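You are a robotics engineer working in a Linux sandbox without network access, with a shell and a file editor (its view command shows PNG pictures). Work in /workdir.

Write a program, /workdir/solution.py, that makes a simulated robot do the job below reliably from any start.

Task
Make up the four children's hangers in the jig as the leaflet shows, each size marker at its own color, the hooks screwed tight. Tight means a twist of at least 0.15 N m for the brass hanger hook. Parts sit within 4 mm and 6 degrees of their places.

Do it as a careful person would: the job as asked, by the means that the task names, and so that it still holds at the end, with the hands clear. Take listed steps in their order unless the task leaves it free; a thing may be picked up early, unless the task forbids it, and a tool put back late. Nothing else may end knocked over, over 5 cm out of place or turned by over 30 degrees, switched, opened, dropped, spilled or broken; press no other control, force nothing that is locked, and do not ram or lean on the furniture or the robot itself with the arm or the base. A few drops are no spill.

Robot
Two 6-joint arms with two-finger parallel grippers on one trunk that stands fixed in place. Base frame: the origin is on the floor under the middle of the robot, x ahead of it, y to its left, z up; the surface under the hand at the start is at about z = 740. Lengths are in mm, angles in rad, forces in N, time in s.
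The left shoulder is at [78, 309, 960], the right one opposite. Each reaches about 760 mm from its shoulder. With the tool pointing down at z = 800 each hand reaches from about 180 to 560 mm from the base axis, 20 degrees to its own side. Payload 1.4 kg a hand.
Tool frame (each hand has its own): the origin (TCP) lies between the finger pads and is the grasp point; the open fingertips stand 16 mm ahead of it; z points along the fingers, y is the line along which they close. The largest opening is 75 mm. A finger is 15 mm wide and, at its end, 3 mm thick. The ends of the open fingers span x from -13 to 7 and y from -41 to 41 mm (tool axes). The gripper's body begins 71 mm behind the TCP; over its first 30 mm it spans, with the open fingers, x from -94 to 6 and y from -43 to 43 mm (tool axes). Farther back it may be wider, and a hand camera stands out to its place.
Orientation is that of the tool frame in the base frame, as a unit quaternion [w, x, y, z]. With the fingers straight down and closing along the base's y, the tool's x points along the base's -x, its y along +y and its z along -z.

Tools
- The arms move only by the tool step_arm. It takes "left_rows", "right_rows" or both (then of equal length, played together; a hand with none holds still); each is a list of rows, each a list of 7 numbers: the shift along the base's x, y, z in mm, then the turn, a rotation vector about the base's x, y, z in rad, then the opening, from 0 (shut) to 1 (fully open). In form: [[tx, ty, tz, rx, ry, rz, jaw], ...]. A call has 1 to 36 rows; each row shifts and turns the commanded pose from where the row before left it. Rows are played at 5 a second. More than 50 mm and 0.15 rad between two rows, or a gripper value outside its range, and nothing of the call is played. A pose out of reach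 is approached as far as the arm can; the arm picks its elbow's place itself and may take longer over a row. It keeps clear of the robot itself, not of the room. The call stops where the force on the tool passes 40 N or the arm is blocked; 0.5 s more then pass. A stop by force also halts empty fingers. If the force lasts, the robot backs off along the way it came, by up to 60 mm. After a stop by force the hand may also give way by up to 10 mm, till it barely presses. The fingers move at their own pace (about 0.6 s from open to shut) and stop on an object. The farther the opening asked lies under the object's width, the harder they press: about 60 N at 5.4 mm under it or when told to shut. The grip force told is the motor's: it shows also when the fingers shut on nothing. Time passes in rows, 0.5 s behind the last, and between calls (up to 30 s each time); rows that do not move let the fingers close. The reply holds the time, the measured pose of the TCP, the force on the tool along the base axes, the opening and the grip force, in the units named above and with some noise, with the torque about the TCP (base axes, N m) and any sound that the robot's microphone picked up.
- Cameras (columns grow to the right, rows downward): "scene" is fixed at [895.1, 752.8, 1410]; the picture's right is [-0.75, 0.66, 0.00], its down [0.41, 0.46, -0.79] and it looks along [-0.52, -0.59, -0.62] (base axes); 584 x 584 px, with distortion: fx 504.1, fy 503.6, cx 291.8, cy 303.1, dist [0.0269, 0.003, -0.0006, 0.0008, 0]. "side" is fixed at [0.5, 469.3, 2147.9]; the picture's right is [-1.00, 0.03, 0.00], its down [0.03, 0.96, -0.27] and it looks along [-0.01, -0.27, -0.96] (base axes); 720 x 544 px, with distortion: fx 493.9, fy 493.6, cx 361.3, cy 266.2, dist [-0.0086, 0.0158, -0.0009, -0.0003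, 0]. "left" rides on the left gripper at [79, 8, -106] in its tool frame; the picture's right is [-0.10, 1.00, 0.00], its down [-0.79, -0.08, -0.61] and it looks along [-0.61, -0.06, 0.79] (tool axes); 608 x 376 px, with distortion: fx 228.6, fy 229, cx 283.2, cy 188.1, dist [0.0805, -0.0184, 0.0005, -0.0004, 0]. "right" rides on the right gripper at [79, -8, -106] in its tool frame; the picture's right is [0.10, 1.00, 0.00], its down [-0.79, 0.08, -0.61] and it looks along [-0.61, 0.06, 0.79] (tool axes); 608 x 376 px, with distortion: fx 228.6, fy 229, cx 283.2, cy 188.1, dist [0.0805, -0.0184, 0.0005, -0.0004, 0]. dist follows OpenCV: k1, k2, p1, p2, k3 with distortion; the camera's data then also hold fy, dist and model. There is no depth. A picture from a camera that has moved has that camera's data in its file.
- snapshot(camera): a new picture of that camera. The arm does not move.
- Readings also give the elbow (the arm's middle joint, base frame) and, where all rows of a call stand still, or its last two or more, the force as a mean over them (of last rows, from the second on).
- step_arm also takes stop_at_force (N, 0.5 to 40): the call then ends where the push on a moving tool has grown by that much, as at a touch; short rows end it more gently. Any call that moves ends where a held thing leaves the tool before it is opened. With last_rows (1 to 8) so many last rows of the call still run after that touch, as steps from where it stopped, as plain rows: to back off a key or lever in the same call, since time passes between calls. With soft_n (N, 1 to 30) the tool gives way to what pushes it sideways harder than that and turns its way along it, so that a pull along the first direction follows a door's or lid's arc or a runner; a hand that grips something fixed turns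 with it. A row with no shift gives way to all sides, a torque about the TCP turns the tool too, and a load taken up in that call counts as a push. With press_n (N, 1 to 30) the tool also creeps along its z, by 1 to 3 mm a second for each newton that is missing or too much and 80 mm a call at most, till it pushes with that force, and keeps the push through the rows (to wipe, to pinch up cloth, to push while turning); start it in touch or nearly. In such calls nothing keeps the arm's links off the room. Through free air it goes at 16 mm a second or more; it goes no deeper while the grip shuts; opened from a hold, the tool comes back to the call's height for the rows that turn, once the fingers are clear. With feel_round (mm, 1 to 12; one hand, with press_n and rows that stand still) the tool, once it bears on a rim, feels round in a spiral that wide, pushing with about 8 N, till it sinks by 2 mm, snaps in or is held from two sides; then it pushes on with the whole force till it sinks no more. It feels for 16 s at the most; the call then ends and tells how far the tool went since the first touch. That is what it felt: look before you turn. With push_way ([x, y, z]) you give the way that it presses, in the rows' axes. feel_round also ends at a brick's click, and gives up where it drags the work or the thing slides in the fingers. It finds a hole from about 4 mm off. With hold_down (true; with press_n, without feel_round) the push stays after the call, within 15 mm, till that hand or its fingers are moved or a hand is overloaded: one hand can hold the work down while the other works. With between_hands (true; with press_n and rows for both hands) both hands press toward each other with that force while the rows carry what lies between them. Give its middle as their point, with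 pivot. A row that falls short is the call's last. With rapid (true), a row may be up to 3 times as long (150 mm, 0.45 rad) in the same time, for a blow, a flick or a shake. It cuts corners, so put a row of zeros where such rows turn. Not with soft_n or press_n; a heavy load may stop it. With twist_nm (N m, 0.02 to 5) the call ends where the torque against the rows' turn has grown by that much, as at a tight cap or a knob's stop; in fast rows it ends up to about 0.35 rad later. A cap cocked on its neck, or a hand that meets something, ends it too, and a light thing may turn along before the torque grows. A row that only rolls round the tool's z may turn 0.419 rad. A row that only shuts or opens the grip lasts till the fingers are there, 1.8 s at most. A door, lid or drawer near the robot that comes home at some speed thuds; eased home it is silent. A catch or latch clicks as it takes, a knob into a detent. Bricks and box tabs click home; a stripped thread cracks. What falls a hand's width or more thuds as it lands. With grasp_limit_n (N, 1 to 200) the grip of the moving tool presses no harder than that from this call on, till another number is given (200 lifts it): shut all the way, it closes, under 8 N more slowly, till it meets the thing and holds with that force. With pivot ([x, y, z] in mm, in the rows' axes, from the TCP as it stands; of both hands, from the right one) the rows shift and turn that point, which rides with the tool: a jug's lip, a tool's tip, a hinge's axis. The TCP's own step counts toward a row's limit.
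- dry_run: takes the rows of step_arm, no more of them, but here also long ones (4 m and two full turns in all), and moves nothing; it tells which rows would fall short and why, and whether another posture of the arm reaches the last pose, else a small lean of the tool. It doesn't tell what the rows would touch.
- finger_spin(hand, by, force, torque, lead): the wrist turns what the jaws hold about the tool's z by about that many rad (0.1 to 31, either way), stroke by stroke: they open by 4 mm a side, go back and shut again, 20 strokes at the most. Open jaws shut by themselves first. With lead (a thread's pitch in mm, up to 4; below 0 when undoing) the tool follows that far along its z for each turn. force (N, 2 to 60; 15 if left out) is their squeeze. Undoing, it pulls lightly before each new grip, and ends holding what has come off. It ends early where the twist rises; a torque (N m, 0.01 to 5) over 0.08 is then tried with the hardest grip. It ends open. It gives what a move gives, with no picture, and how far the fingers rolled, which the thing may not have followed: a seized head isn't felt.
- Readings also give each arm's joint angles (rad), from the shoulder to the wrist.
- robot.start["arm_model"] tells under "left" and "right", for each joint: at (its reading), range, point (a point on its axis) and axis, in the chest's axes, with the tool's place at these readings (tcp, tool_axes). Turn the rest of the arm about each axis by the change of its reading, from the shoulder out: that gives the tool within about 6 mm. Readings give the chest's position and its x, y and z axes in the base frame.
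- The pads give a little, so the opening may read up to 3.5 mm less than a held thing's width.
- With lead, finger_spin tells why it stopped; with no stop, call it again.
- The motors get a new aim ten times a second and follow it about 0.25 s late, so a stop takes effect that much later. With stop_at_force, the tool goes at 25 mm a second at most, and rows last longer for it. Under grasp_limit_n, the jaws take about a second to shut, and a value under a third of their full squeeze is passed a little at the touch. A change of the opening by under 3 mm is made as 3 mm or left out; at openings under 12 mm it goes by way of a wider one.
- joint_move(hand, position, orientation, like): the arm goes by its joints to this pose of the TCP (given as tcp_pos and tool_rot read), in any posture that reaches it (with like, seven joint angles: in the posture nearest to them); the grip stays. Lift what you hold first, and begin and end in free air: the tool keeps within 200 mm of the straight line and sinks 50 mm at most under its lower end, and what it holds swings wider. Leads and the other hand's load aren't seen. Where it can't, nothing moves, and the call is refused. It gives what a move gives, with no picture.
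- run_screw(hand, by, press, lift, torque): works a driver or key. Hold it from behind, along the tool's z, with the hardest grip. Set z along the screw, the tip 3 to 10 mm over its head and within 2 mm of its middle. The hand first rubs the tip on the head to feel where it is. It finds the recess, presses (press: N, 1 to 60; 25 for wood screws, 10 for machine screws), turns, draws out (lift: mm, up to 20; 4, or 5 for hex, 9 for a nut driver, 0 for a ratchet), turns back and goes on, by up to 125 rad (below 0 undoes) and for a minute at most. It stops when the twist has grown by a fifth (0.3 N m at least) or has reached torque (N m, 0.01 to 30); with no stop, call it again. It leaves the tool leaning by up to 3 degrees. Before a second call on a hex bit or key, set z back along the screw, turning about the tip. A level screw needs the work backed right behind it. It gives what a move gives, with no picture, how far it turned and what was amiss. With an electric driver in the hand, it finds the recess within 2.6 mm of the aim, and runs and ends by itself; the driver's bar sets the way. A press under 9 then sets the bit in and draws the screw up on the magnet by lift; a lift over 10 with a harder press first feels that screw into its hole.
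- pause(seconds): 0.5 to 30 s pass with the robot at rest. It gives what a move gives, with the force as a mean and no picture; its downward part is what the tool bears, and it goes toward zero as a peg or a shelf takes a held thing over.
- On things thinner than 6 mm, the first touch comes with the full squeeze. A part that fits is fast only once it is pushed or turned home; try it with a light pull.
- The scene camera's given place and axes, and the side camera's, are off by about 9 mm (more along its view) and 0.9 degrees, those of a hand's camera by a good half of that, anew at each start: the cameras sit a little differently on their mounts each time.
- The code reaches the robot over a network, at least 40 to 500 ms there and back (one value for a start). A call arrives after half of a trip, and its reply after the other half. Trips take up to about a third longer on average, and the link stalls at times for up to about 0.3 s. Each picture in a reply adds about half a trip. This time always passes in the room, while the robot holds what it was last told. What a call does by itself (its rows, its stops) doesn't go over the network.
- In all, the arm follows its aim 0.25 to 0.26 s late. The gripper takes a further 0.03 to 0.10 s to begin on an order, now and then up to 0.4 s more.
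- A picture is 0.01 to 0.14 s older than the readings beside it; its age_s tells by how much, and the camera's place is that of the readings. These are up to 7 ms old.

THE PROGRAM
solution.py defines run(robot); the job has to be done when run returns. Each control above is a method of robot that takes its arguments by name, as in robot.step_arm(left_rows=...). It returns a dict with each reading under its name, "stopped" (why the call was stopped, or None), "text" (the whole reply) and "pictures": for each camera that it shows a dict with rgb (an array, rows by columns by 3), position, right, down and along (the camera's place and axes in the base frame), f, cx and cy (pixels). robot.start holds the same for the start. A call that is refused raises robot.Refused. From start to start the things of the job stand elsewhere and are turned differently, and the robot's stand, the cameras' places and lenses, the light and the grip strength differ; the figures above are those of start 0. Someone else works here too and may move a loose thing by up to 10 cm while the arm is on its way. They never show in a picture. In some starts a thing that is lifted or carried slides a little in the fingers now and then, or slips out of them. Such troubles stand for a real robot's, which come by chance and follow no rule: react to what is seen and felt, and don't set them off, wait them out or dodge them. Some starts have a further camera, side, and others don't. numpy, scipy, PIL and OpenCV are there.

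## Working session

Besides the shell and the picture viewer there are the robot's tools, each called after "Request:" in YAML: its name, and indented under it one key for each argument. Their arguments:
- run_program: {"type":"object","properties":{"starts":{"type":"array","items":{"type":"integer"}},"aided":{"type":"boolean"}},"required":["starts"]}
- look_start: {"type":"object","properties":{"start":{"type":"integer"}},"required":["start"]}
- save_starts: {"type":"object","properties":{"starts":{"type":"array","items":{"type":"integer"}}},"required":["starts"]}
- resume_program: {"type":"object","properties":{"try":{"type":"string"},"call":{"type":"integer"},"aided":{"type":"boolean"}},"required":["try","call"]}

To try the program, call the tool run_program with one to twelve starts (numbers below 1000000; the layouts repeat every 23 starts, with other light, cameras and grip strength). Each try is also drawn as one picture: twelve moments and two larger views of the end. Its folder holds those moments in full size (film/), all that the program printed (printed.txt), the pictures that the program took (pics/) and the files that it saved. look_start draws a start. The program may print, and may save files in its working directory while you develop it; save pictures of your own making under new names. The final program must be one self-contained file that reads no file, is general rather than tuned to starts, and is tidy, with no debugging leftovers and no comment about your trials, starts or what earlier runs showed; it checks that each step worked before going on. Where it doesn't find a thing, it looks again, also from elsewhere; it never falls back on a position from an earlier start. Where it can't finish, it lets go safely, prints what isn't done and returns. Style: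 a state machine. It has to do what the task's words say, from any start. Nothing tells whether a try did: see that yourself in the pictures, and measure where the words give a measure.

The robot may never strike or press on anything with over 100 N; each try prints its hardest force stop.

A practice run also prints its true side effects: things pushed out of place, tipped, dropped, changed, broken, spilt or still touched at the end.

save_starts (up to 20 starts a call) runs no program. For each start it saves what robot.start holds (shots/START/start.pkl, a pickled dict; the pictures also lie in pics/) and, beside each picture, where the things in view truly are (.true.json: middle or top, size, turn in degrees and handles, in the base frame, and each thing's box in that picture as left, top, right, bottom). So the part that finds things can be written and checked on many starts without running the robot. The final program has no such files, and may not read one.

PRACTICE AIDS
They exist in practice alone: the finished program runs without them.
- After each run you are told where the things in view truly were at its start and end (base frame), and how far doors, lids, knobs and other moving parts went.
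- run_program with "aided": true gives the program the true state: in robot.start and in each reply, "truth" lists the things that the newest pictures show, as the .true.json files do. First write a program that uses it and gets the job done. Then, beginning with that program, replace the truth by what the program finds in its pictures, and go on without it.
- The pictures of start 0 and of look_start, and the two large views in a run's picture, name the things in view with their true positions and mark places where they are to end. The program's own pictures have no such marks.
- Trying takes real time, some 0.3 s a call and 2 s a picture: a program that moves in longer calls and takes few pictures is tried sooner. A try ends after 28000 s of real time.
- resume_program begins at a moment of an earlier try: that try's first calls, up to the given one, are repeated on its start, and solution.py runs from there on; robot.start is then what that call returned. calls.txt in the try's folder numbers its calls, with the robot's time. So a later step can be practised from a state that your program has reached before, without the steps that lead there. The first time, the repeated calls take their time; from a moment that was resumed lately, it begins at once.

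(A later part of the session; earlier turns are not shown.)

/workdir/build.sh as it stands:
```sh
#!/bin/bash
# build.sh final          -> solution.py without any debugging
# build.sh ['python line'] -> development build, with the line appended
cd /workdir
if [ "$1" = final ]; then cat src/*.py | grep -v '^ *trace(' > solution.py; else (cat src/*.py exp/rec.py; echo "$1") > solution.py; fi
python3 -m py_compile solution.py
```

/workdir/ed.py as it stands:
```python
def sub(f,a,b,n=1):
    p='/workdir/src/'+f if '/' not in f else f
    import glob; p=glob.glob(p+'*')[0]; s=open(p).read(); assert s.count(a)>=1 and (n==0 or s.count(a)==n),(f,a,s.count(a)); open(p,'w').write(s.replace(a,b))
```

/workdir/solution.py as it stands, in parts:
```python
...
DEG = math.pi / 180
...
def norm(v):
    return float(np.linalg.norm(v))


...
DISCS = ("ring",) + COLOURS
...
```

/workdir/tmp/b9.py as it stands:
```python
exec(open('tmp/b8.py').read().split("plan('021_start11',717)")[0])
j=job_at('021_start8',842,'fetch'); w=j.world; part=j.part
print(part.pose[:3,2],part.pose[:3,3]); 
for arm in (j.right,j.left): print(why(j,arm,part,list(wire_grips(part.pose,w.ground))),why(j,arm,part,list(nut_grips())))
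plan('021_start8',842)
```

```bash
cd /workdir && python3 - <<'E'
from ed import sub
sub('i_','''    shortfalls = () if part.kind == "body" else (0, 10, 18, 26) if part.kind in DISCS and norm(righting) > 36 * DEG else (0,)
''','''    if part.kind in DISCS:
        shortfalls = (0, 10, 18, 26) if norm(righting) > 36 * DEG else (0,)
    else:
        shortfalls = (0,) if part.kind == "hook" and norm(righting) < 50 * DEG else ()
''')
E
python3 -c "exec(open('tmp/b9.py').read())" | tail -1;  ./build.sh "UNTIL=lambda job,name: job.attempts['setbacks']>10 or job.robot.t>5500"; python3 -m pyflakes solution.py 2>/dev/null | head; grep END runs/021*/trace.txt
```

```text
  left 11.37329687063084 False [404.9 -70.  766.2] [ 0.3 -0.5 -0.8] 98 0.6
runs/021_start0/trace.txt:1552 END 2781 cpu 133
runs/021_start1/trace.txt: 458 END 723 cpu 57
runs/021_start11/trace.txt:2147 END 3623 cpu 158
runs/021_start3/trace.txt: 402 END 667 cpu 91
runs/021_start4/trace.txt:1457 END 2603 cpu 157
runs/021_start7/trace.txt:1306 END 2395 cpu 93
runs/021_start8/trace.txt:1813 END 3534 cpu 208
runs/021_start9/trace.txt:1289 END 2477 cpu 89
```

Request:
run_program:
  starts: [1,3,4,11,5,6,10,12,13,14,15,16]
  aided: true

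```text
start 1: the program ran to its end; ended at 1409 s after 806 calls; force stops 0; side effects: none; picture: runs/022_start1/film.png
truly, at the start (base frame, mm): hanger jig middle [485.0, 210.0, 771.0], turned -12.0 degrees; hanger body middle [470.0, 513.0, 795.0], turned 8.0 degrees; cedar ring middle [518.0, -59.0, 752.0], turned 42.0 degrees; pink size marker middle [491.0, -189.0, 756.0], turned -36.0 degrees; hanger body middle [476.0, 474.0, 795.0], turned 8.0 degrees; cedar ring middle [390.0, -18.0, 752.0], turned 176.0 degrees; yellow size marker middle [510.0, 0.0, 752.0], turned -166.0 degrees; hanger body middle [482.0, 434.0, 795.0], turned 8.0 degrees; cedar ring middle [547.0, -282.0, 752.0], turned -24.0 degrees; green size marker middle [505.0, -230.0, 756.0], turned 99.0 degrees; hanger body middle [488.0, 394.0, 795.0], turned 8.0 degrees; cedar ring middle [384.0, -185.0, 750.0], turned -158.0 degrees; blue size marker middle [506.0, -141.0, 756.0], turned 16.0 degrees; brass hanger hook middle [759.0, -62.0, 745.0], turned 70.0 degrees; brass hanger hook middle [630.0, -58.0, 749.0], turned -69.0 degrees; brass hanger hook middle [544.0, -205.0, 753.0], turned 91.0 degrees
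truly, at the end (base frame, mm): hanger jig middle [402.0, 192.0, 771.0], turned -88.0 degrees; hanger body middle [400.0, 291.0, 803.0], turned 2.0 degrees; cedar ring middle [404.0, 160.0, 823.0], turned 57.0 degrees; pink size marker middle [491.0, -191.0, 756.0], turned -35.0 degrees; hanger body middle [401.0, 225.0, 803.0], turned 2.0 degrees; cedar ring middle [406.0, 93.0, 822.0], turned 150.0 degrees; yellow size marker middle [511.0, -1.0, 752.0], turned -165.0 degrees; hanger body middle [404.0, 159.0, 803.0], turned 3.0 degrees; cedar ring middle [401.0, 290.0, 823.0], turned -70.0 degrees; green size marker middle [506.0, -231.0, 756.0], turned 100.0 degrees; hanger body middle [406.0, 93.0, 803.0], turned 2.0 degrees; cedar ring middle [402.0, 224.0, 822.0], turned -156.0 degrees; blue size marker middle [380.0, 134.0, 766.0], turned 76.0 degrees; brass hanger hook middle [759.0, -62.0, 745.0], turned 70.0 degrees; brass hanger hook middle [629.0, -59.0, 749.0], turned -69.0 degrees; brass hanger hook middle [544.0, -206.0, 753.0], turned 92.0 degrees
Setback: the blue cannot be brought to its place.
Setback: something is in the way of the fingers.
Setback: the blue does not sit in the fingers as it should.
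Setback: something is in the way of the fingers.
Setback: something is in the way of the fingers.
Setback: there is no way to take the blue.
Setback: there is no way to take the blue.
Setback: there is no way to take the blue.
Setback: there is no way to take the blue.
Setback: there is no way to take the blue.
Setback: there is no way to take the blue.
Not done: the size marker at the blue patch.
Not done: the size marker at the green patch.
Not done: the size marker at the yellow patch.
Not done: the size marker at the pink patch.
Not done: the hook at the blue patch.
Not done: the hook at the green patch.
Not done: the hook at the yellow patch.
Not done: the hook at the pink patch.

start 3: the program ran to its end; ended at 2689 s after 1640 calls; force stops 0; side effects: none; picture: runs/022_start3/film.png
truly, at the start (base frame, mm): hanger jig middle [479.0, 205.0, 771.0], turned -92.0 degrees; hanger body middle [475.0, 587.0, 795.0], turned -1.0 degrees; cedar ring middle [544.0, -243.0, 749.0], turned 180.0 degrees; pink size marker middle [529.0, -180.0, 756.0], turned -38.0 degrees; hanger body middle [474.0, 547.0, 795.0], turned -1.0 degrees; cedar ring middle [476.0, -126.0, 752.0], turned 34.0 degrees; yellow size marker middle [449.0, 8.0, 756.0], turned -102.0 degrees; hanger body middle [473.0, 507.0, 795.0], turned -1.0 degrees; cedar ring middle [381.0, -129.0, 749.0], turned -149.0 degrees; green size marker middle [466.0, -215.0, 756.0], turned -146.0 degrees; hanger body middle [473.0, 467.0, 795.0], turned -1.0 degrees; cedar ring middle [387.0, -221.0, 751.0], turned -111.0 degrees; blue size marker middle [525.0, -39.0, 756.0], turned 99.0 degrees; brass hanger hook middle [591.0, 12.0, 751.0], turned 145.0 degrees; brass hanger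 hook middle [587.0, -48.0, 752.0], turned 54.0 degrees; brass hanger hook middle [607.0, -132.0, 750.0], turned 101.0 degrees
truly, at the end (base frame, mm): hanger jig middle [466.0, 222.0, 771.0], turned -92.0 degrees; hanger body middle [469.0, 321.0, 803.0], turned -2.0 degrees; cedar ring middle [467.0, 256.0, 823.0], turned -18.0 degrees; pink size marker middle [468.0, 321.0, 835.0], turned 77.0 degrees; hanger body middle [466.0, 255.0, 803.0], turned -2.0 degrees; cedar ring middle [465.0, 189.0, 822.0], turned 64.0 degrees; yellow size marker middle [467.0, 255.0, 835.0], turned -73.0 degrees; hanger body middle [464.0, 189.0, 803.0], turned -2.0 degrees; cedar ring middle [462.0, 123.0, 822.0], turned -141.0 degrees; green size marker middle [465.0, 189.0, 835.0], turned -83.0 degrees; hanger body middle [462.0, 123.0, 803.0], turned -2.0 degrees; cedar ring middle [469.0, 321.0, 822.0], turned -39.0 degrees; blue size marker middle [463.0, 124.0, 835.0], turned 88.0 degrees; brass hanger hook middle [462.0, 123.0, 883.0], turned -180.0 degrees; brass hanger hook middle [464.0, 189.0, 883.0], turned 178.0 degrees; brass hanger hook middle [468.0, 321.0, 883.0], turned -179.0 degrees
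Setback: the hook's thread does not take.
All four hangers are made up.

start 4: the program ran to its end; ended at 2564 s after 1464 calls; force stops 0; side effects: none; picture: runs/022_start4/film.png
truly, at the start (base frame, mm): hanger jig middle [549.0, 104.0, 771.0], turned 4.0 degrees; hanger body middle [520.0, 523.0, 795.0], turned -1.0 degrees; cedar ring middle [468.0, -24.0, 752.0], turned 57.0 degrees; pink size marker middle [423.0, -179.0, 756.0], turned 23.0 degrees; hanger body middle [520.0, 483.0, 795.0], turned -1.0 degrees; cedar ring middle [559.0, -166.0, 752.0], turned 13.0 degrees; yellow size marker middle [517.0, -53.0, 756.0], turned -92.0 degrees; hanger body middle [519.0, 443.0, 795.0], turned -1.0 degrees; cedar ring middle [401.0, -127.0, 750.0], turned -59.0 degrees; green size marker middle [499.0, -280.0, 756.0], turned 150.0 degrees; hanger body middle [518.0, 403.0, 795.0], turned -1.0 degrees; cedar ring middle [442.0, -249.0, 752.0], turned 88.0 degrees; blue size marker middle [457.0, -131.0, 756.0], turned -44.0 degrees; brass hanger hook middle [638.0, -46.0, 748.0], turned -139.0 degrees; brass hanger hook middle [617.0, -155.0, 751.0], turned 38.0 degrees; brass hanger hook middle [588.0, -220.0, 753.0], turned -99.0 degrees
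truly, at the end (base frame, mm): hanger jig middle [446.0, 172.0, 771.0], turned 71.0 degrees; hanger body middle [479.0, 265.0, 803.0], turned -19.0 degrees; cedar ring middle [478.0, 266.0, 822.0], turned -6.0 degrees; pink size marker middle [414.0, 79.0, 835.0], turned 49.0 degrees; hanger body middle [457.0, 203.0, 803.0], turned -19.0 degrees; cedar ring middle [434.0, 142.0, 823.0], turned -64.0 degrees; yellow size marker middle [435.0, 141.0, 835.0], turned -83.0 degrees; hanger body middle [435.0, 141.0, 803.0], turned -20.0 degrees; cedar ring middle [414.0, 78.0, 822.0], turned -58.0 degrees; green size marker middle [457.0, 203.0, 835.0], turned -158.0 degrees; hanger body middle [414.0, 78.0, 803.0], turned -19.0 degrees; cedar ring middle [456.0, 203.0, 822.0], turned 114.0 degrees; blue size marker middle [479.0, 266.0, 835.0], turned -4.0 degrees; brass hanger hook middle [478.0, 266.0, 883.0], turned 159.0 degrees; brass hanger hook middle [414.0, 78.0, 883.0], turned 162.0 degrees; brass hanger hook middle [435.0, 141.0, 883.0], turned 161.0 degrees
All four hangers are made up.

start 11: the program ran to its end; ended at 2816 s after 1378 calls; force stops 0; side effects: none; picture: runs/022_start11/film.png
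truly, at the start (base frame, mm): hanger jig middle [505.0, 204.0, 771.0], turned 180.0 degrees; hanger body middle [466.0, 444.0, 795.0], turned 3.0 degrees; cedar ring middle [412.0, -85.0, 752.0], turned -49.0 degrees; pink size marker middle [498.0, -228.0, 756.0], turned -90.0 degrees; hanger body middle [468.0, 404.0, 795.0], turned 3.0 degrees; cedar ring middle [471.0, -151.0, 752.0], turned 4.0 degrees; yellow size marker middle [524.0, -63.0, 756.0], turned -116.0 degrees; hanger body middle [470.0, 364.0, 795.0], turned 3.0 degrees; cedar ring middle [430.0, -228.0, 752.0], turned 90.0 degrees; green size marker middle [498.0, -294.0, 756.0], turned -90.0 degrees; hanger body middle [472.0, 324.0, 795.0], turned 3.0 degrees; cedar ring middle [419.0, -288.0, 752.0], turned 23.0 degrees; blue size marker middle [383.0, -143.0, 752.0], turned 29.0 degrees; brass hanger hook middle [595.0, -119.0, 752.0], turned 150.0 degrees; brass hanger hook middle [568.0, -162.0, 788.0], turned 0.0 degrees; brass hanger hook middle [556.0, -246.0, 753.0], turned -14.0 degrees
truly, at the end (base frame, mm): hanger jig middle [409.0, 124.0, 771.0], turned -114.0 degrees; hanger body middle [448.0, 215.0, 803.0], turned -24.0 degrees; cedar ring middle [369.0, 33.0, 822.0], turned -143.0 degrees; pink size marker middle [448.0, 215.0, 835.0], turned -68.0 degrees; hanger body middle [421.0, 154.0, 803.0], turned -24.0 degrees; cedar ring middle [449.0, 214.0, 822.0], turned 38.0 degrees; yellow size marker middle [421.0, 155.0, 835.0], turned -140.0 degrees; hanger body middle [395.0, 94.0, 803.0], turned -24.0 degrees; cedar ring middle [395.0, 94.0, 822.0], turned 88.0 degrees; green size marker middle [396.0, 94.0, 835.0], turned -88.0 degrees; hanger body middle [369.0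, 33.0, 803.0], turned -24.0 degrees; cedar ring middle [421.0, 155.0, 823.0], turned 13.0 degrees; blue size marker middle [369.0, 34.0, 835.0], turned -45.0 degrees; brass hanger hook middle [448.0, 215.0, 883.0], turned 155.0 degrees; brass hanger hook middle [369.0, 33.0, 883.0], turned -22.0 degrees; brass hanger hook middle [421.0, 155.0, 883.0], turned 154.0 degrees
Setback: the hook is not where it was.
All four hangers are made up.

start 5: the program ran to its end; ended at 3003 s after 1484 calls; force stops 0; side effects: none; picture: runs/022_start5/film.png
truly, at the start (base frame, mm): hanger jig middle [417.0, 151.0, 771.0], turned 149.0 degrees; hanger body middle [488.0, 479.0, 795.0], turned -6.0 degrees; cedar ring middle [329.0, -61.0, 749.0], turned 16.0 degrees; pink size marker middle [387.0, -222.0, 756.0], turned 158.0 degrees; hanger body middle [484.0, 439.0, 795.0], turned -6.0 degrees; cedar ring middle [340.0, -135.0, 752.0], turned -133.0 degrees; yellow size marker middle [423.0, -75.0, 756.0], turned -174.0 degrees; hanger body middle [480.0, 399.0, 795.0], turned -6.0 degrees; cedar ring middle [331.0, -213.0, 749.0], turned -91.0 degrees; green size marker middle [446.0, -268.0, 756.0], turned 72.0 degrees; hanger body middle [476.0, 360.0, 795.0], turned -6.0 degrees; cedar ring middle [357.0, -332.0, 752.0], turned -11.0 degrees; blue size marker middle [423.0, -169.0, 756.0], turned 17.0 degrees; brass hanger hook middle [574.0, -48.0, 745.0], turned 14.0 degrees; brass hanger hook middle [555.0, -158.0, 750.0], turned -117.0 degrees; brass hanger hook middle [518.0, -228.0, 788.0], turned 0.0 degrees
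truly, at the end (base frame, mm): hanger jig middle [378.0, 169.0, 771.0], turned 112.0 degrees; hanger body middle [342.0, 261.0, 803.0], turned 21.0 degrees; cedar ring middle [414.0, 78.0, 822.0], turned 35.0 degrees; pink size marker middle [415.0, 77.0, 835.0], turned 179.0 degrees; hanger body middle [366.0, 200.0, 803.0], turned 21.0 degrees; cedar ring middle [390.0, 139.0, 822.0], turned -58.0 degrees; yellow size marker middle [390.0, 140.0, 835.0], turned 105.0 degrees; hanger body middle [390.0, 138.0, 803.0], turned 22.0 degrees; cedar ring middle [366.0, 200.0, 822.0], turned -23.0 degrees; green size marker middle [366.0, 201.0, 835.0], turned 165.0 degrees; hanger body middle [415.0, 77.0, 803.0], turned 22.0 degrees; cedar ring middle [341.0, 261.0, 822.0], turned 98.0 degrees; blue size marker middle [342.0, 261.0, 835.0], turned 4.0 degrees; brass hanger hook middle [414.0, 77.0, 883.0], turned -159.0 degrees; brass hanger hook middle [391.0, 139.0, 883.0], turned 20.0 degrees; brass hanger hook middle [342.0, 261.0, 883.0], turned -161.0 degrees
All four hangers are made up.

start 6: the program ran to its end; ended at 2765 s after 1624 calls; force stops 0; side effects: none; picture: runs/022_start6/film.png
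truly, at the start (base frame, mm): hanger jig middle [508.0, 220.0, 771.0], turned -90.0 degrees; hanger body middle [529.0, 552.0, 795.0], turned 10.0 degrees; cedar ring middle [428.0, 44.0, 751.0], turned 30.0 degrees; pink size marker middle [498.0, -128.0, 756.0], turned -90.0 degrees; hanger body middle [537.0, 513.0, 795.0], turned 10.0 degrees; cedar ring middle [450.0, -117.0, 752.0], turned 57.0 degrees; yellow size marker middle [524.0, 39.0, 756.0], turned 35.0 degrees; hanger body middle [544.0, 474.0, 795.0], turned 10.0 degrees; cedar ring middle [379.0, -145.0, 749.0], turned 100.0 degrees; green size marker middle [496.0, -174.0, 756.0], turned 32.0 degrees; hanger body middle [551.0, 434.0, 795.0], turned 10.0 degrees; cedar ring middle [387.0, -33.0, 751.0], turned -155.0 degrees; blue size marker middle [505.0, -31.0, 756.0], turned 137.0 degrees; brass hanger hook middle [617.0, 56.0, 745.0], turned -150.0 degrees; brass hanger hook middle [677.0, -36.0, 745.0], turned 176.0 degrees; brass hanger hook middle [547.0, -128.0, 753.0], turned -58.0 degrees
truly, at the end (base frame, mm): hanger jig middle [431.0, 231.0, 771.0], turned -89.0 degrees; hanger body middle [430.0, 330.0, 803.0], turned 0.0 degrees; cedar ring middle [432.0, 132.0, 822.0], turned 20.0 degrees; pink size marker middle [429.0, 331.0, 835.0], turned -35.0 degrees; hanger body middle [431.0, 264.0, 803.0], turned 0.0 degrees; cedar ring middle [429.0, 330.0, 822.0], turned 101.0 degrees; yellow size marker middle [431.0, 265.0, 835.0], turned 64.0 degrees; hanger body middle [431.0, 198.0, 803.0], turned 1.0 degrees; cedar ring middle [431.0, 264.0, 822.0], turned 169.0 degrees; green size marker middle [432.0, 198.0, 835.0], turned 44.0 degrees; hanger body middle [432.0,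 132.0, 803.0], turned 1.0 degrees; cedar ring middle [431.0, 198.0, 822.0], turned -93.0 degrees; blue size marker middle [432.0, 131.0, 835.0], turned 155.0 degrees; brass hanger hook middle [432.0, 132.0, 883.0], turned 1.0 degrees; brass hanger hook middle [431.0, 198.0, 883.0], turned -178.0 degrees; brass hanger hook middle [430.0, 330.0, 883.0], turned -1.0 degrees
Setback: the hook slipped out of the fingers.
All four hangers are made up.

start 10: the program ran to its end; ended at 2727 s after 1516 calls; force stops 0; side effects: none; picture: runs/022_start10/film.png
truly, at the start (base frame, mm): hanger jig middle [411.0, 248.0, 771.0], turned 161.0 degrees; hanger body middle [418.0, 540.0, 795.0], turned 8.0 degrees; cedar ring middle [386.0, 54.0, 749.0], turned -140.0 degrees; pink size marker middle [448.0, -128.0, 756.0], turned -90.0 degrees; hanger body middle [424.0, 500.0, 795.0], turned 8.0 degrees; cedar ring middle [474.0, -38.0, 752.0], turned 89.0 degrees; yellow size marker middle [424.0, 1.0, 756.0], turned 9.0 degrees; hanger body middle [429.0, 461.0, 795.0], turned 8.0 degrees; cedar ring middle [413.0, -233.0, 752.0], turned 145.0 degrees; green size marker middle [458.0, -174.0, 756.0], turned 110.0 degrees; hanger body middle [435.0, 421.0, 795.0], turned 8.0 degrees; cedar ring middle [331.0, -239.0, 749.0], turned 153.0 degrees; blue size marker middle [435.0, -84.0, 756.0], turned 16.0 degrees; brass hanger hook middle [594.0, 62.0, 745.0], turned 168.0 degrees; brass hanger hook middle [689.0, -48.0, 745.0], turned -106.0 degrees; brass hanger hook middle [503.0, -134.0, 753.0], turned 123.0 degrees
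truly, at the end (base frame, mm): hanger jig middle [393.0, 233.0, 771.0], turned -125.0 degrees; hanger body middle [449.0, 314.0, 803.0], turned -35.0 degrees; cedar ring middle [449.0, 314.0, 822.0], turned -68.0 degrees; pink size marker middle [449.0, 315.0, 835.0], turned -50.0 degrees; hanger body middle [411.0, 260.0, 803.0], turned -35.0 degrees; cedar ring middle [412.0, 259.0, 822.0], turned -125.0 degrees; yellow size marker middle [411.0, 260.0, 835.0], turned 14.0 degrees; hanger body middle [374.0, 206.0, 803.0], turned -35.0 degrees; cedar ring middle [336.0, 152.0, 822.0], turned -160.0 degrees; green size marker middle [374.0, 205.0, 835.0], turned 118.0 degrees; hanger body middle [336.0, 152.0, 803.0], turned -35.0 degrees; cedar ring middle [374.0, 205.0, 822.0], turned 152.0 degrees; blue size marker middle [336.0, 152.0, 835.0], turned 15.0 degrees; brass hanger hook middle [449.0, 314.0, 883.0], turned 143.0 degrees; brass hanger hook middle [336.0, 152.0, 883.0], turned 143.0 degrees; brass hanger hook middle [374.0, 206.0, 883.0], turned 145.0 degrees
Setback: the hook slipped out of the fingers.
Setback: the hook is not where it was.
Setback: the hook is not where it was.
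Setback: the hook is not where it was.
All four hangers are made up.

start 12: the program ran to its end; ended at 1038 s after 546 calls; force stops 0; side effects: none; picture: runs/022_start12/film.png
truly, at the start (base frame, mm): hanger jig middle [404.0, 251.0, 771.0], turned 168.0 degrees; hanger body middle [429.0, 604.0, 795.0], turned 2.0 degrees; cedar ring middle [364.0, 93.0, 751.0], turned -29.0 degrees; pink size marker middle [502.0, -111.0, 756.0], turned -71.0 degrees; hanger body middle [430.0, 564.0, 795.0], turned 2.0 degrees; cedar ring middle [407.0, -32.0, 752.0], turned 87.0 degrees; yellow size marker middle [435.0, 83.0, 756.0], turned -60.0 degrees; hanger body middle [432.0, 524.0, 795.0], turned 2.0 degrees; cedar ring middle [355.0, -80.0, 752.0], turned -172.0 degrees; green size marker middle [460.0, -127.0, 756.0], turned -117.0 degrees; hanger body middle [434.0, 484.0, 795.0], turned 2.0 degrees; cedar ring middle [348.0, -158.0, 752.0], turned 102.0 degrees; blue size marker middle [469.0, -12.0, 756.0], turned 34.0 degrees; brass hanger hook middle [606.0, 90.0, 745.0], turned 23.0 degrees; brass hanger hook middle [585.0, 30.0, 749.0], turned -69.0 degrees; brass hanger hook middle [518.0, -78.0, 788.0], turned 0.0 degrees
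truly, at the end (base frame, mm): hanger jig middle [394.0, 287.0, 771.0], turned 115.0 degrees; hanger body middle [353.0, 377.0, 803.0], turned 25.0 degrees; cedar ring middle [435.0, 196.0, 822.0], turned -21.0 degrees; pink size marker middle [502.0, -111.0, 756.0], turned -72.0 degrees; hanger body middle [380.0, 317.0, 803.0], turned 24.0 degrees; cedar ring middle [380.0, 318.0, 823.0], turned -169.0 degrees; yellow size marker middle [436.0, 83.0, 756.0], turned -60.0 degrees; hanger body middle [409.0, 257.0, 803.0], turned 25.0 degrees; cedar ring middle [408.0, 258.0, 823.0], turned -180.0 degrees; green size marker middle [460.0, -127.0, 756.0], turned -117.0 degrees; hanger body middle [436.0, 197.0, 803.0], turned 25.0 degrees; cedar ring middle [353.0, 377.0, 822.0], turned 169.0 degrees; blue size marker middle [469.0, -12.0, 756.0], turned 33.0 degrees; brass hanger hook middle [606.0, 90.0, 745.0], turned 23.0 degrees; brass hanger hook middle [585.0, 30.0, 749.0], turned -69.0 degrees; brass hanger hook middle [519.0, -78.0, 788.0], turned 0.0 degrees
Setback: there is no way to take the pink.
Setback: there is no way to take the pink.
Setback: there is no way to take the pink.
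Setback: there is no way to take the pink.
Setback: there is no way to take the pink.
Setback: there is no way to take the pink.
Setback: there is no way to take the pink.
Setback: there is no way to take the pink.
Setback: there is no way to take the pink.
Setback: there is no way to take the pink.
Setback: there is no way to take the pink.
Not done: the size marker at the pink patch.
Not done: the size marker at the yellow patch.
Not done: the size marker at the green patch.
Not done: the size marker at the blue patch.
Not done: the hook at the pink patch.
Not done: the hook at the yellow patch.
Not done: the hook at the green patch.
Not done: the hook at the blue patch.

start 13: the program ran to its end; ended at 3197 s after 1648 calls; force stops 0; side effects: none; picture: runs/022_start13/film.png
truly, at the start (base frame, mm): hanger jig middle [409.0, 217.0, 771.0], turned 12.0 degrees; hanger body middle [454.0, 591.0, 795.0], turned 7.0 degrees; cedar ring middle [410.0, 51.0, 752.0], turned -40.0 degrees; pink size marker middle [448.0, -78.0, 756.0], turned -90.0 degrees; hanger body middle [459.0, 551.0, 795.0], turned 7.0 degrees; cedar ring middle [558.0, -149.0, 751.0], turned -167.0 degrees; yellow size marker middle [467.0, 88.0, 756.0], turned 39.0 degrees; hanger body middle [464.0, 512.0, 795.0], turned 7.0 degrees; cedar ring middle [398.0, -64.0, 752.0], turned -170.0 degrees; green size marker middle [407.0, -132.0, 756.0], turned 42.0 degrees; hanger body middle [469.0, 472.0, 795.0], turned 7.0 degrees; cedar ring middle [341.0, -115.0, 752.0], turned 96.0 degrees; blue size marker middle [468.0, -26.0, 756.0], turned -62.0 degrees; brass hanger hook middle [574.0, 64.0, 748.0], turned -145.0 degrees; brass hanger hook middle [569.0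, -38.0, 750.0], turned 140.0 degrees; brass hanger hook middle [518.0, -78.0, 788.0], turned 0.0 degrees
truly, at the end (base frame, mm): hanger jig middle [409.0, 259.0, 771.0], turned 44.0 degrees; hanger body middle [480.0, 327.0, 803.0], turned -46.0 degrees; cedar ring middle [480.0, 327.0, 822.0], turned -7.0 degrees; pink size marker middle [337.0, 189.0, 835.0], turned -175.0 degrees; hanger body middle [432.0, 282.0, 803.0], turned -46.0 degrees; cedar ring middle [337.0, 190.0, 822.0], turned -139.0 degrees; yellow size marker middle [385.0, 236.0, 835.0], turned 50.0 degrees; hanger body middle [385.0, 236.0, 803.0], turned -46.0 degrees; cedar ring middle [433.0, 283.0, 822.0], turned -110.0 degrees; green size marker middle [432.0, 281.0, 835.0], turned 112.0 degrees; hanger body middle [337.0, 190.0, 803.0], turned -47.0 degrees; cedar ring middle [385.0, 237.0, 822.0], turned 105.0 degrees; blue size marker middle [479.0, 328.0, 835.0], turned -11.0 degrees; brass hanger hook middle [480.0, 328.0, 883.0], turned 133.0 degrees; brass hanger hook middle [385.0, 236.0, 883.0], turned 132.0 degrees; brass hanger hook middle [432.0, 282.0, 883.0], turned 133.0 degrees
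Setback: the jig is not where it was.
Setback: the hook's thread does not take.
All four hangers are made up.

start 14: the program ran to its end; ended at 2034 s after 1203 calls; force stops 0; side effects: hanger ring3 is still touched; picture: runs/022_start14/film.png
truly, at the start (base frame, mm): hanger jig middle [458.0, 270.0, 771.0], turned -90.0 degrees; hanger body middle [414.0, 620.0, 795.0], turned 14.0 degrees; cedar ring middle [375.0, 81.0, 752.0], turned 103.0 degrees; pink size marker middle [448.0, -78.0, 756.0], turned -90.0 degrees; hanger body middle [423.0, 581.0, 795.0], turned 14.0 degrees; cedar ring middle [397.0, -74.0, 752.0], turned -47.0 degrees; yellow size marker middle [448.0, 54.0, 756.0], turned -90.0 degrees; hanger body middle [433.0, 542.0, 795.0], turned 14.0 degrees; cedar ring middle [329.0, -83.0, 749.0], turned 68.0 degrees; green size marker middle [498.0, -194.0, 748.0], turned 122.0 degrees; hanger body middle [443.0, 504.0, 795.0], turned 14.0 degrees; cedar ring middle [376.0, -15.0, 752.0], turned -107.0 degrees; blue size marker middle [427.0, 8.0, 756.0], turned 75.0 degrees; brass hanger hook middle [572.0, 117.0, 745.0], turned 82.0 degrees; brass hanger hook middle [537.0, -33.0, 753.0], turned -140.0 degrees; brass hanger hook middle [518.0, -78.0, 788.0], turned 0.0 degrees
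truly, at the end (base frame, mm): hanger jig middle [458.0, 270.0, 771.0], turned -90.0 degrees; hanger body middle [458.0, 369.0, 803.0], turned 1.0 degrees; cedar ring middle [458.0, 171.0, 823.0], turned 120.0 degrees; pink size marker middle [449.0, -77.0, 756.0], turned -90.0 degrees; hanger body middle [551.0, 281.0, 790.0], turned 37.0 degrees; cedar ring middle [457.0, 236.0, 823.0], turned 51.0 degrees; yellow size marker middle [449.0, 55.0, 756.0], turned -90.0 degrees; hanger body middle [458.0, 237.0, 803.0], turned 0.0 degrees; cedar ring middle [459.0, 369.0, 823.0], turned 137.0 degrees; green size marker middle [498.0, -194.0, 748.0], turned 122.0 degrees; hanger body middle [458.0, 171.0, 803.0], turned 0.0 degrees; cedar ring middle [456.0, 306.0, 889.0], turned -35.0 degrees; blue size marker middle [428.0, 9.0, 756.0], turned 74.0 degrees; brass hanger hook middle [572.0, 117.0, 745.0], turned 82.0 degrees; brass hanger hook middle [538.0, -33.0, 753.0], turned -140.0 degrees; brass hanger hook middle [519.0, -77.0, 788.0], turned 0.0 degrees
Setback: the ring does not sit in the fingers as it should.
Setback: the ring cannot be brought to its place.
Setback: the ring cannot be brought to its place.
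Setback: the ring cannot be brought to its place.
Setback: the ring cannot be brought to its place.
Setback: the ring cannot be brought to its place.
Setback: the ring cannot be brought to its place.
Setback: the ring cannot be brought to its place.
Setback: the ring cannot be brought to its place.
Setback: the ring cannot be brought to its place.
Setback: the ring cannot be brought to its place.
Not done: the ring at the yellow patch.
Not done: the size marker at the blue patch.
Not done: the size marker at the pink patch.
Not done: the size marker at the green patch.
Not done: the size marker at the yellow patch.
Not done: the hook at the blue patch.
Not done: the hook at the pink patch.
Not done: the hook at the green patch.
Not done: the hook at the yellow patch.

start 15: the program ran to its end; ended at 2133 s after 1090 calls; force stops 0; side effects: hanger body1 on the floor; picture: runs/022_start15/film.png
truly, at the start (base frame, mm): hanger jig middle [502.0, 230.0, 771.0], turned -31.0 degrees; hanger body middle [428.0, 545.0, 795.0], turned -1.0 degrees; cedar ring middle [346.0, 28.0, 752.0], turned -179.0 degrees; pink size marker middle [413.0, -107.0, 756.0], turned -7.0 degrees; hanger body middle [427.0, 505.0, 795.0], turned -1.0 degrees; cedar ring middle [390.0, -185.0, 752.0], turned 153.0 degrees; yellow size marker middle [428.0, -8.0, 756.0], turned -102.0 degrees; hanger body middle [427.0, 465.0, 795.0], turned -1.0 degrees; cedar ring middle [499.0, -142.0, 752.0], turned 9.0 degrees; green size marker middle [496.0, -226.0, 756.0], turned 174.0 degrees; hanger body middle [426.0, 425.0, 795.0], turned -1.0 degrees; cedar ring middle [330.0, -131.0, 749.0], turned -5.0 degrees; blue size marker middle [448.0, -62.0, 756.0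], turned -90.0 degrees; brass hanger hook middle [633.0, -10.0, 745.0], turned 177.0 degrees; brass hanger hook middle [572.0, -62.0, 749.0], turned -141.0 degrees; brass hanger hook middle [561.0, -127.0, 749.0], turned -157.0 degrees
truly, at the end (base frame, mm): hanger jig middle [418.0, 233.0, 771.0], turned -69.0 degrees; hanger body middle [401.0, 332.0, 805.0], turned 21.0 degrees; cedar ring middle [455.0, 141.0, 823.0], turned -157.0 degrees; pink size marker middle [413.0, -107.0, 756.0], turned -7.0 degrees; hanger body middle [212.0, 320.0, 5.0], turned -46.0 degrees; cedar ring middle [40.0, 197.0, 50.0], turned -116.0 degrees; yellow size marker middle [427.0, 246.0, 766.0], turned -70.0 degrees; hanger body middle [430.0, 202.0, 803.0], turned 21.0 degrees; cedar ring middle [380.0, 323.0, 827.0], turned -137.0 degrees; green size marker middle [431.0, 201.0, 835.0], turned -39.0 degrees; hanger body middle [454.0, 141.0, 803.0], turned 21.0 degrees; cedar ring middle [430.0, 201.0, 822.0], turned 21.0 degrees; blue size marker middle [455.0, 141.0, 835.0], turned -175.0 degrees; brass hanger hook middle [633.0, -10.0, 745.0], turned 177.0 degrees; brass hanger hook middle [572.0, -62.0, 749.0], turned -141.0 degrees; brass hanger hook middle [561.0, -127.0, 749.0], turned -157.0 degrees
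Setback: the yellow cannot be brought to its place.
Setback: the yellow cannot be brought to its place.
Setback: the yellow cannot be brought to its place.
Setback: the yellow cannot be brought to its place.
Setback: the yellow cannot be brought to its place.
Setback: there is no way to take the yellow.
Setback: there is no way to take the yellow.
Setback: there is no way to take the yellow.
Setback: there is no way to take the yellow.
Setback: there is no way to take the yellow.
Setback: there is no way to take the yellow.
Not done: the size marker at the yellow patch.
Not done: the size marker at the pink patch.
Not done: the hook at the blue patch.
Not done: the hook at the green patch.
Not done: the hook at the yellow patch.
Not done: the hook at the pink patch.

start 16: the program ran to its end; ended at 3025 s after 1462 calls; force stops 0; side effects: none; picture: runs/022_start16/film.png
truly, at the start (base frame, mm): hanger jig middle [451.0, 169.0, 771.0], turned -5.0 degrees; hanger body middle [528.0, 487.0, 795.0], turned 7.0 degrees; cedar ring middle [552.0, -73.0, 752.0], turned -120.0 degrees; pink size marker middle [489.0, -213.0, 756.0], turned -102.0 degrees; hanger body middle [533.0, 447.0, 795.0], turned 7.0 degrees; cedar ring middle [436.0, -134.0, 752.0], turned 78.0 degrees; yellow size marker middle [496.0, -73.0, 756.0], turned -171.0 degrees; hanger body middle [537.0, 407.0, 795.0], turned 7.0 degrees; cedar ring middle [422.0, -199.0, 752.0], turned 78.0 degrees; green size marker middle [476.0, -291.0, 756.0], turned 153.0 degrees; hanger body middle [542.0, 367.0, 795.0], turned 7.0 degrees; cedar ring middle [616.0, -341.0, 744.0], turned 147.0 degrees; blue size marker middle [523.0, -130.0, 756.0], turned -174.0 degrees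; brass hanger hook middle [613.0, -128.0, 750.0], turned 103.0 degrees; brass hanger hook middle [592.0, -195.0, 753.0], turned 179.0 degrees; brass hanger hook middle [575.0, -249.0, 750.0], turned -137.0 degrees
truly, at the end (base frame, mm): hanger jig middle [429.0, 160.0, 771.0], turned 69.0 degrees; hanger body middle [464.0, 253.0, 803.0], turned -21.0 degrees; cedar ring middle [440.0, 191.0, 822.0], turned -128.0 degrees; pink size marker middle [393.0, 68.0, 835.0], turned -110.0 degrees; hanger body middle [440.0, 191.0, 803.0], turned -21.0 degrees; cedar ring middle [463.0, 252.0, 822.0], turned 122.0 degrees; yellow size marker middle [415.0, 130.0, 835.0], turned -163.0 degrees; hanger body middle [416.0, 130.0, 803.0], turned -21.0 degrees; cedar ring middle [393.0, 68.0, 822.0], turned 109.0 degrees; green size marker middle [440.0, 191.0, 835.0], turned -94.0 degrees; hanger body middle [393.0, 68.0, 803.0], turned -21.0 degrees; cedar ring middle [415.0, 129.0, 823.0], turned -152.0 degrees; blue size marker middle [464.0, 252.0, 835.0], turned -126.0 degrees; brass hanger hook middle [393.0, 68.0, 883.0], turned 155.0 degrees; brass hanger hook middle [464.0, 253.0, 883.0], turned -20.0 degrees; brass hanger hook middle [416.0, 130.0, 883.0], turned -21.0 degrees
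All four hangers are made up.
```

```bash
cd /workdir; wc -l src/*.py; cat tr.sh; cat build.sh; ls runs | tail -20
```

```text
   189 src/a_geom.py
   199 src/b_shape.py
   133 src/c_models.py
   162 src/d_pic.py
   201 src/e_rig.py
   252 src/f_arm.py
   231 src/g_world.py
   189 src/h_parts.py
   271 src/i_grips.py
   221 src/j_skills.py
    84 src/k_jig.py
   260 src/l_mount.py
   274 src/m_job.py
  2666 total
#!/bin/bash
# tr.sh run from to [exclude regex]
awk -v a=$2 -v b=$3 '$1>=a && $1<=b' runs/$1/trace.txt | grep -v "STATE\|  stock\|stroke\|  drag${4:+\|$4}" | cut -c1-${W:-150}
#!/bin/bash
# build.sh final          -> solution.py without any debugging
# build.sh ['python line'] -> development build, with the line appended
cd /workdir
if [ "$1" = final ]; then cat src/*.py | grep -v '^ *trace(' > solution.py; else (cat src/*.py exp/rec.py; echo "$1") > solution.py; fi
python3 -m py_compile solution.py
021_start0
021_start1
021_start11
021_start3
021_start4
021_start7
021_start8
021_start9
022_start1
022_start10
022_start11
022_start12
022_start13
022_start14
022_start15
022_start16
022_start3
022_start4
022_start5
022_start6
```

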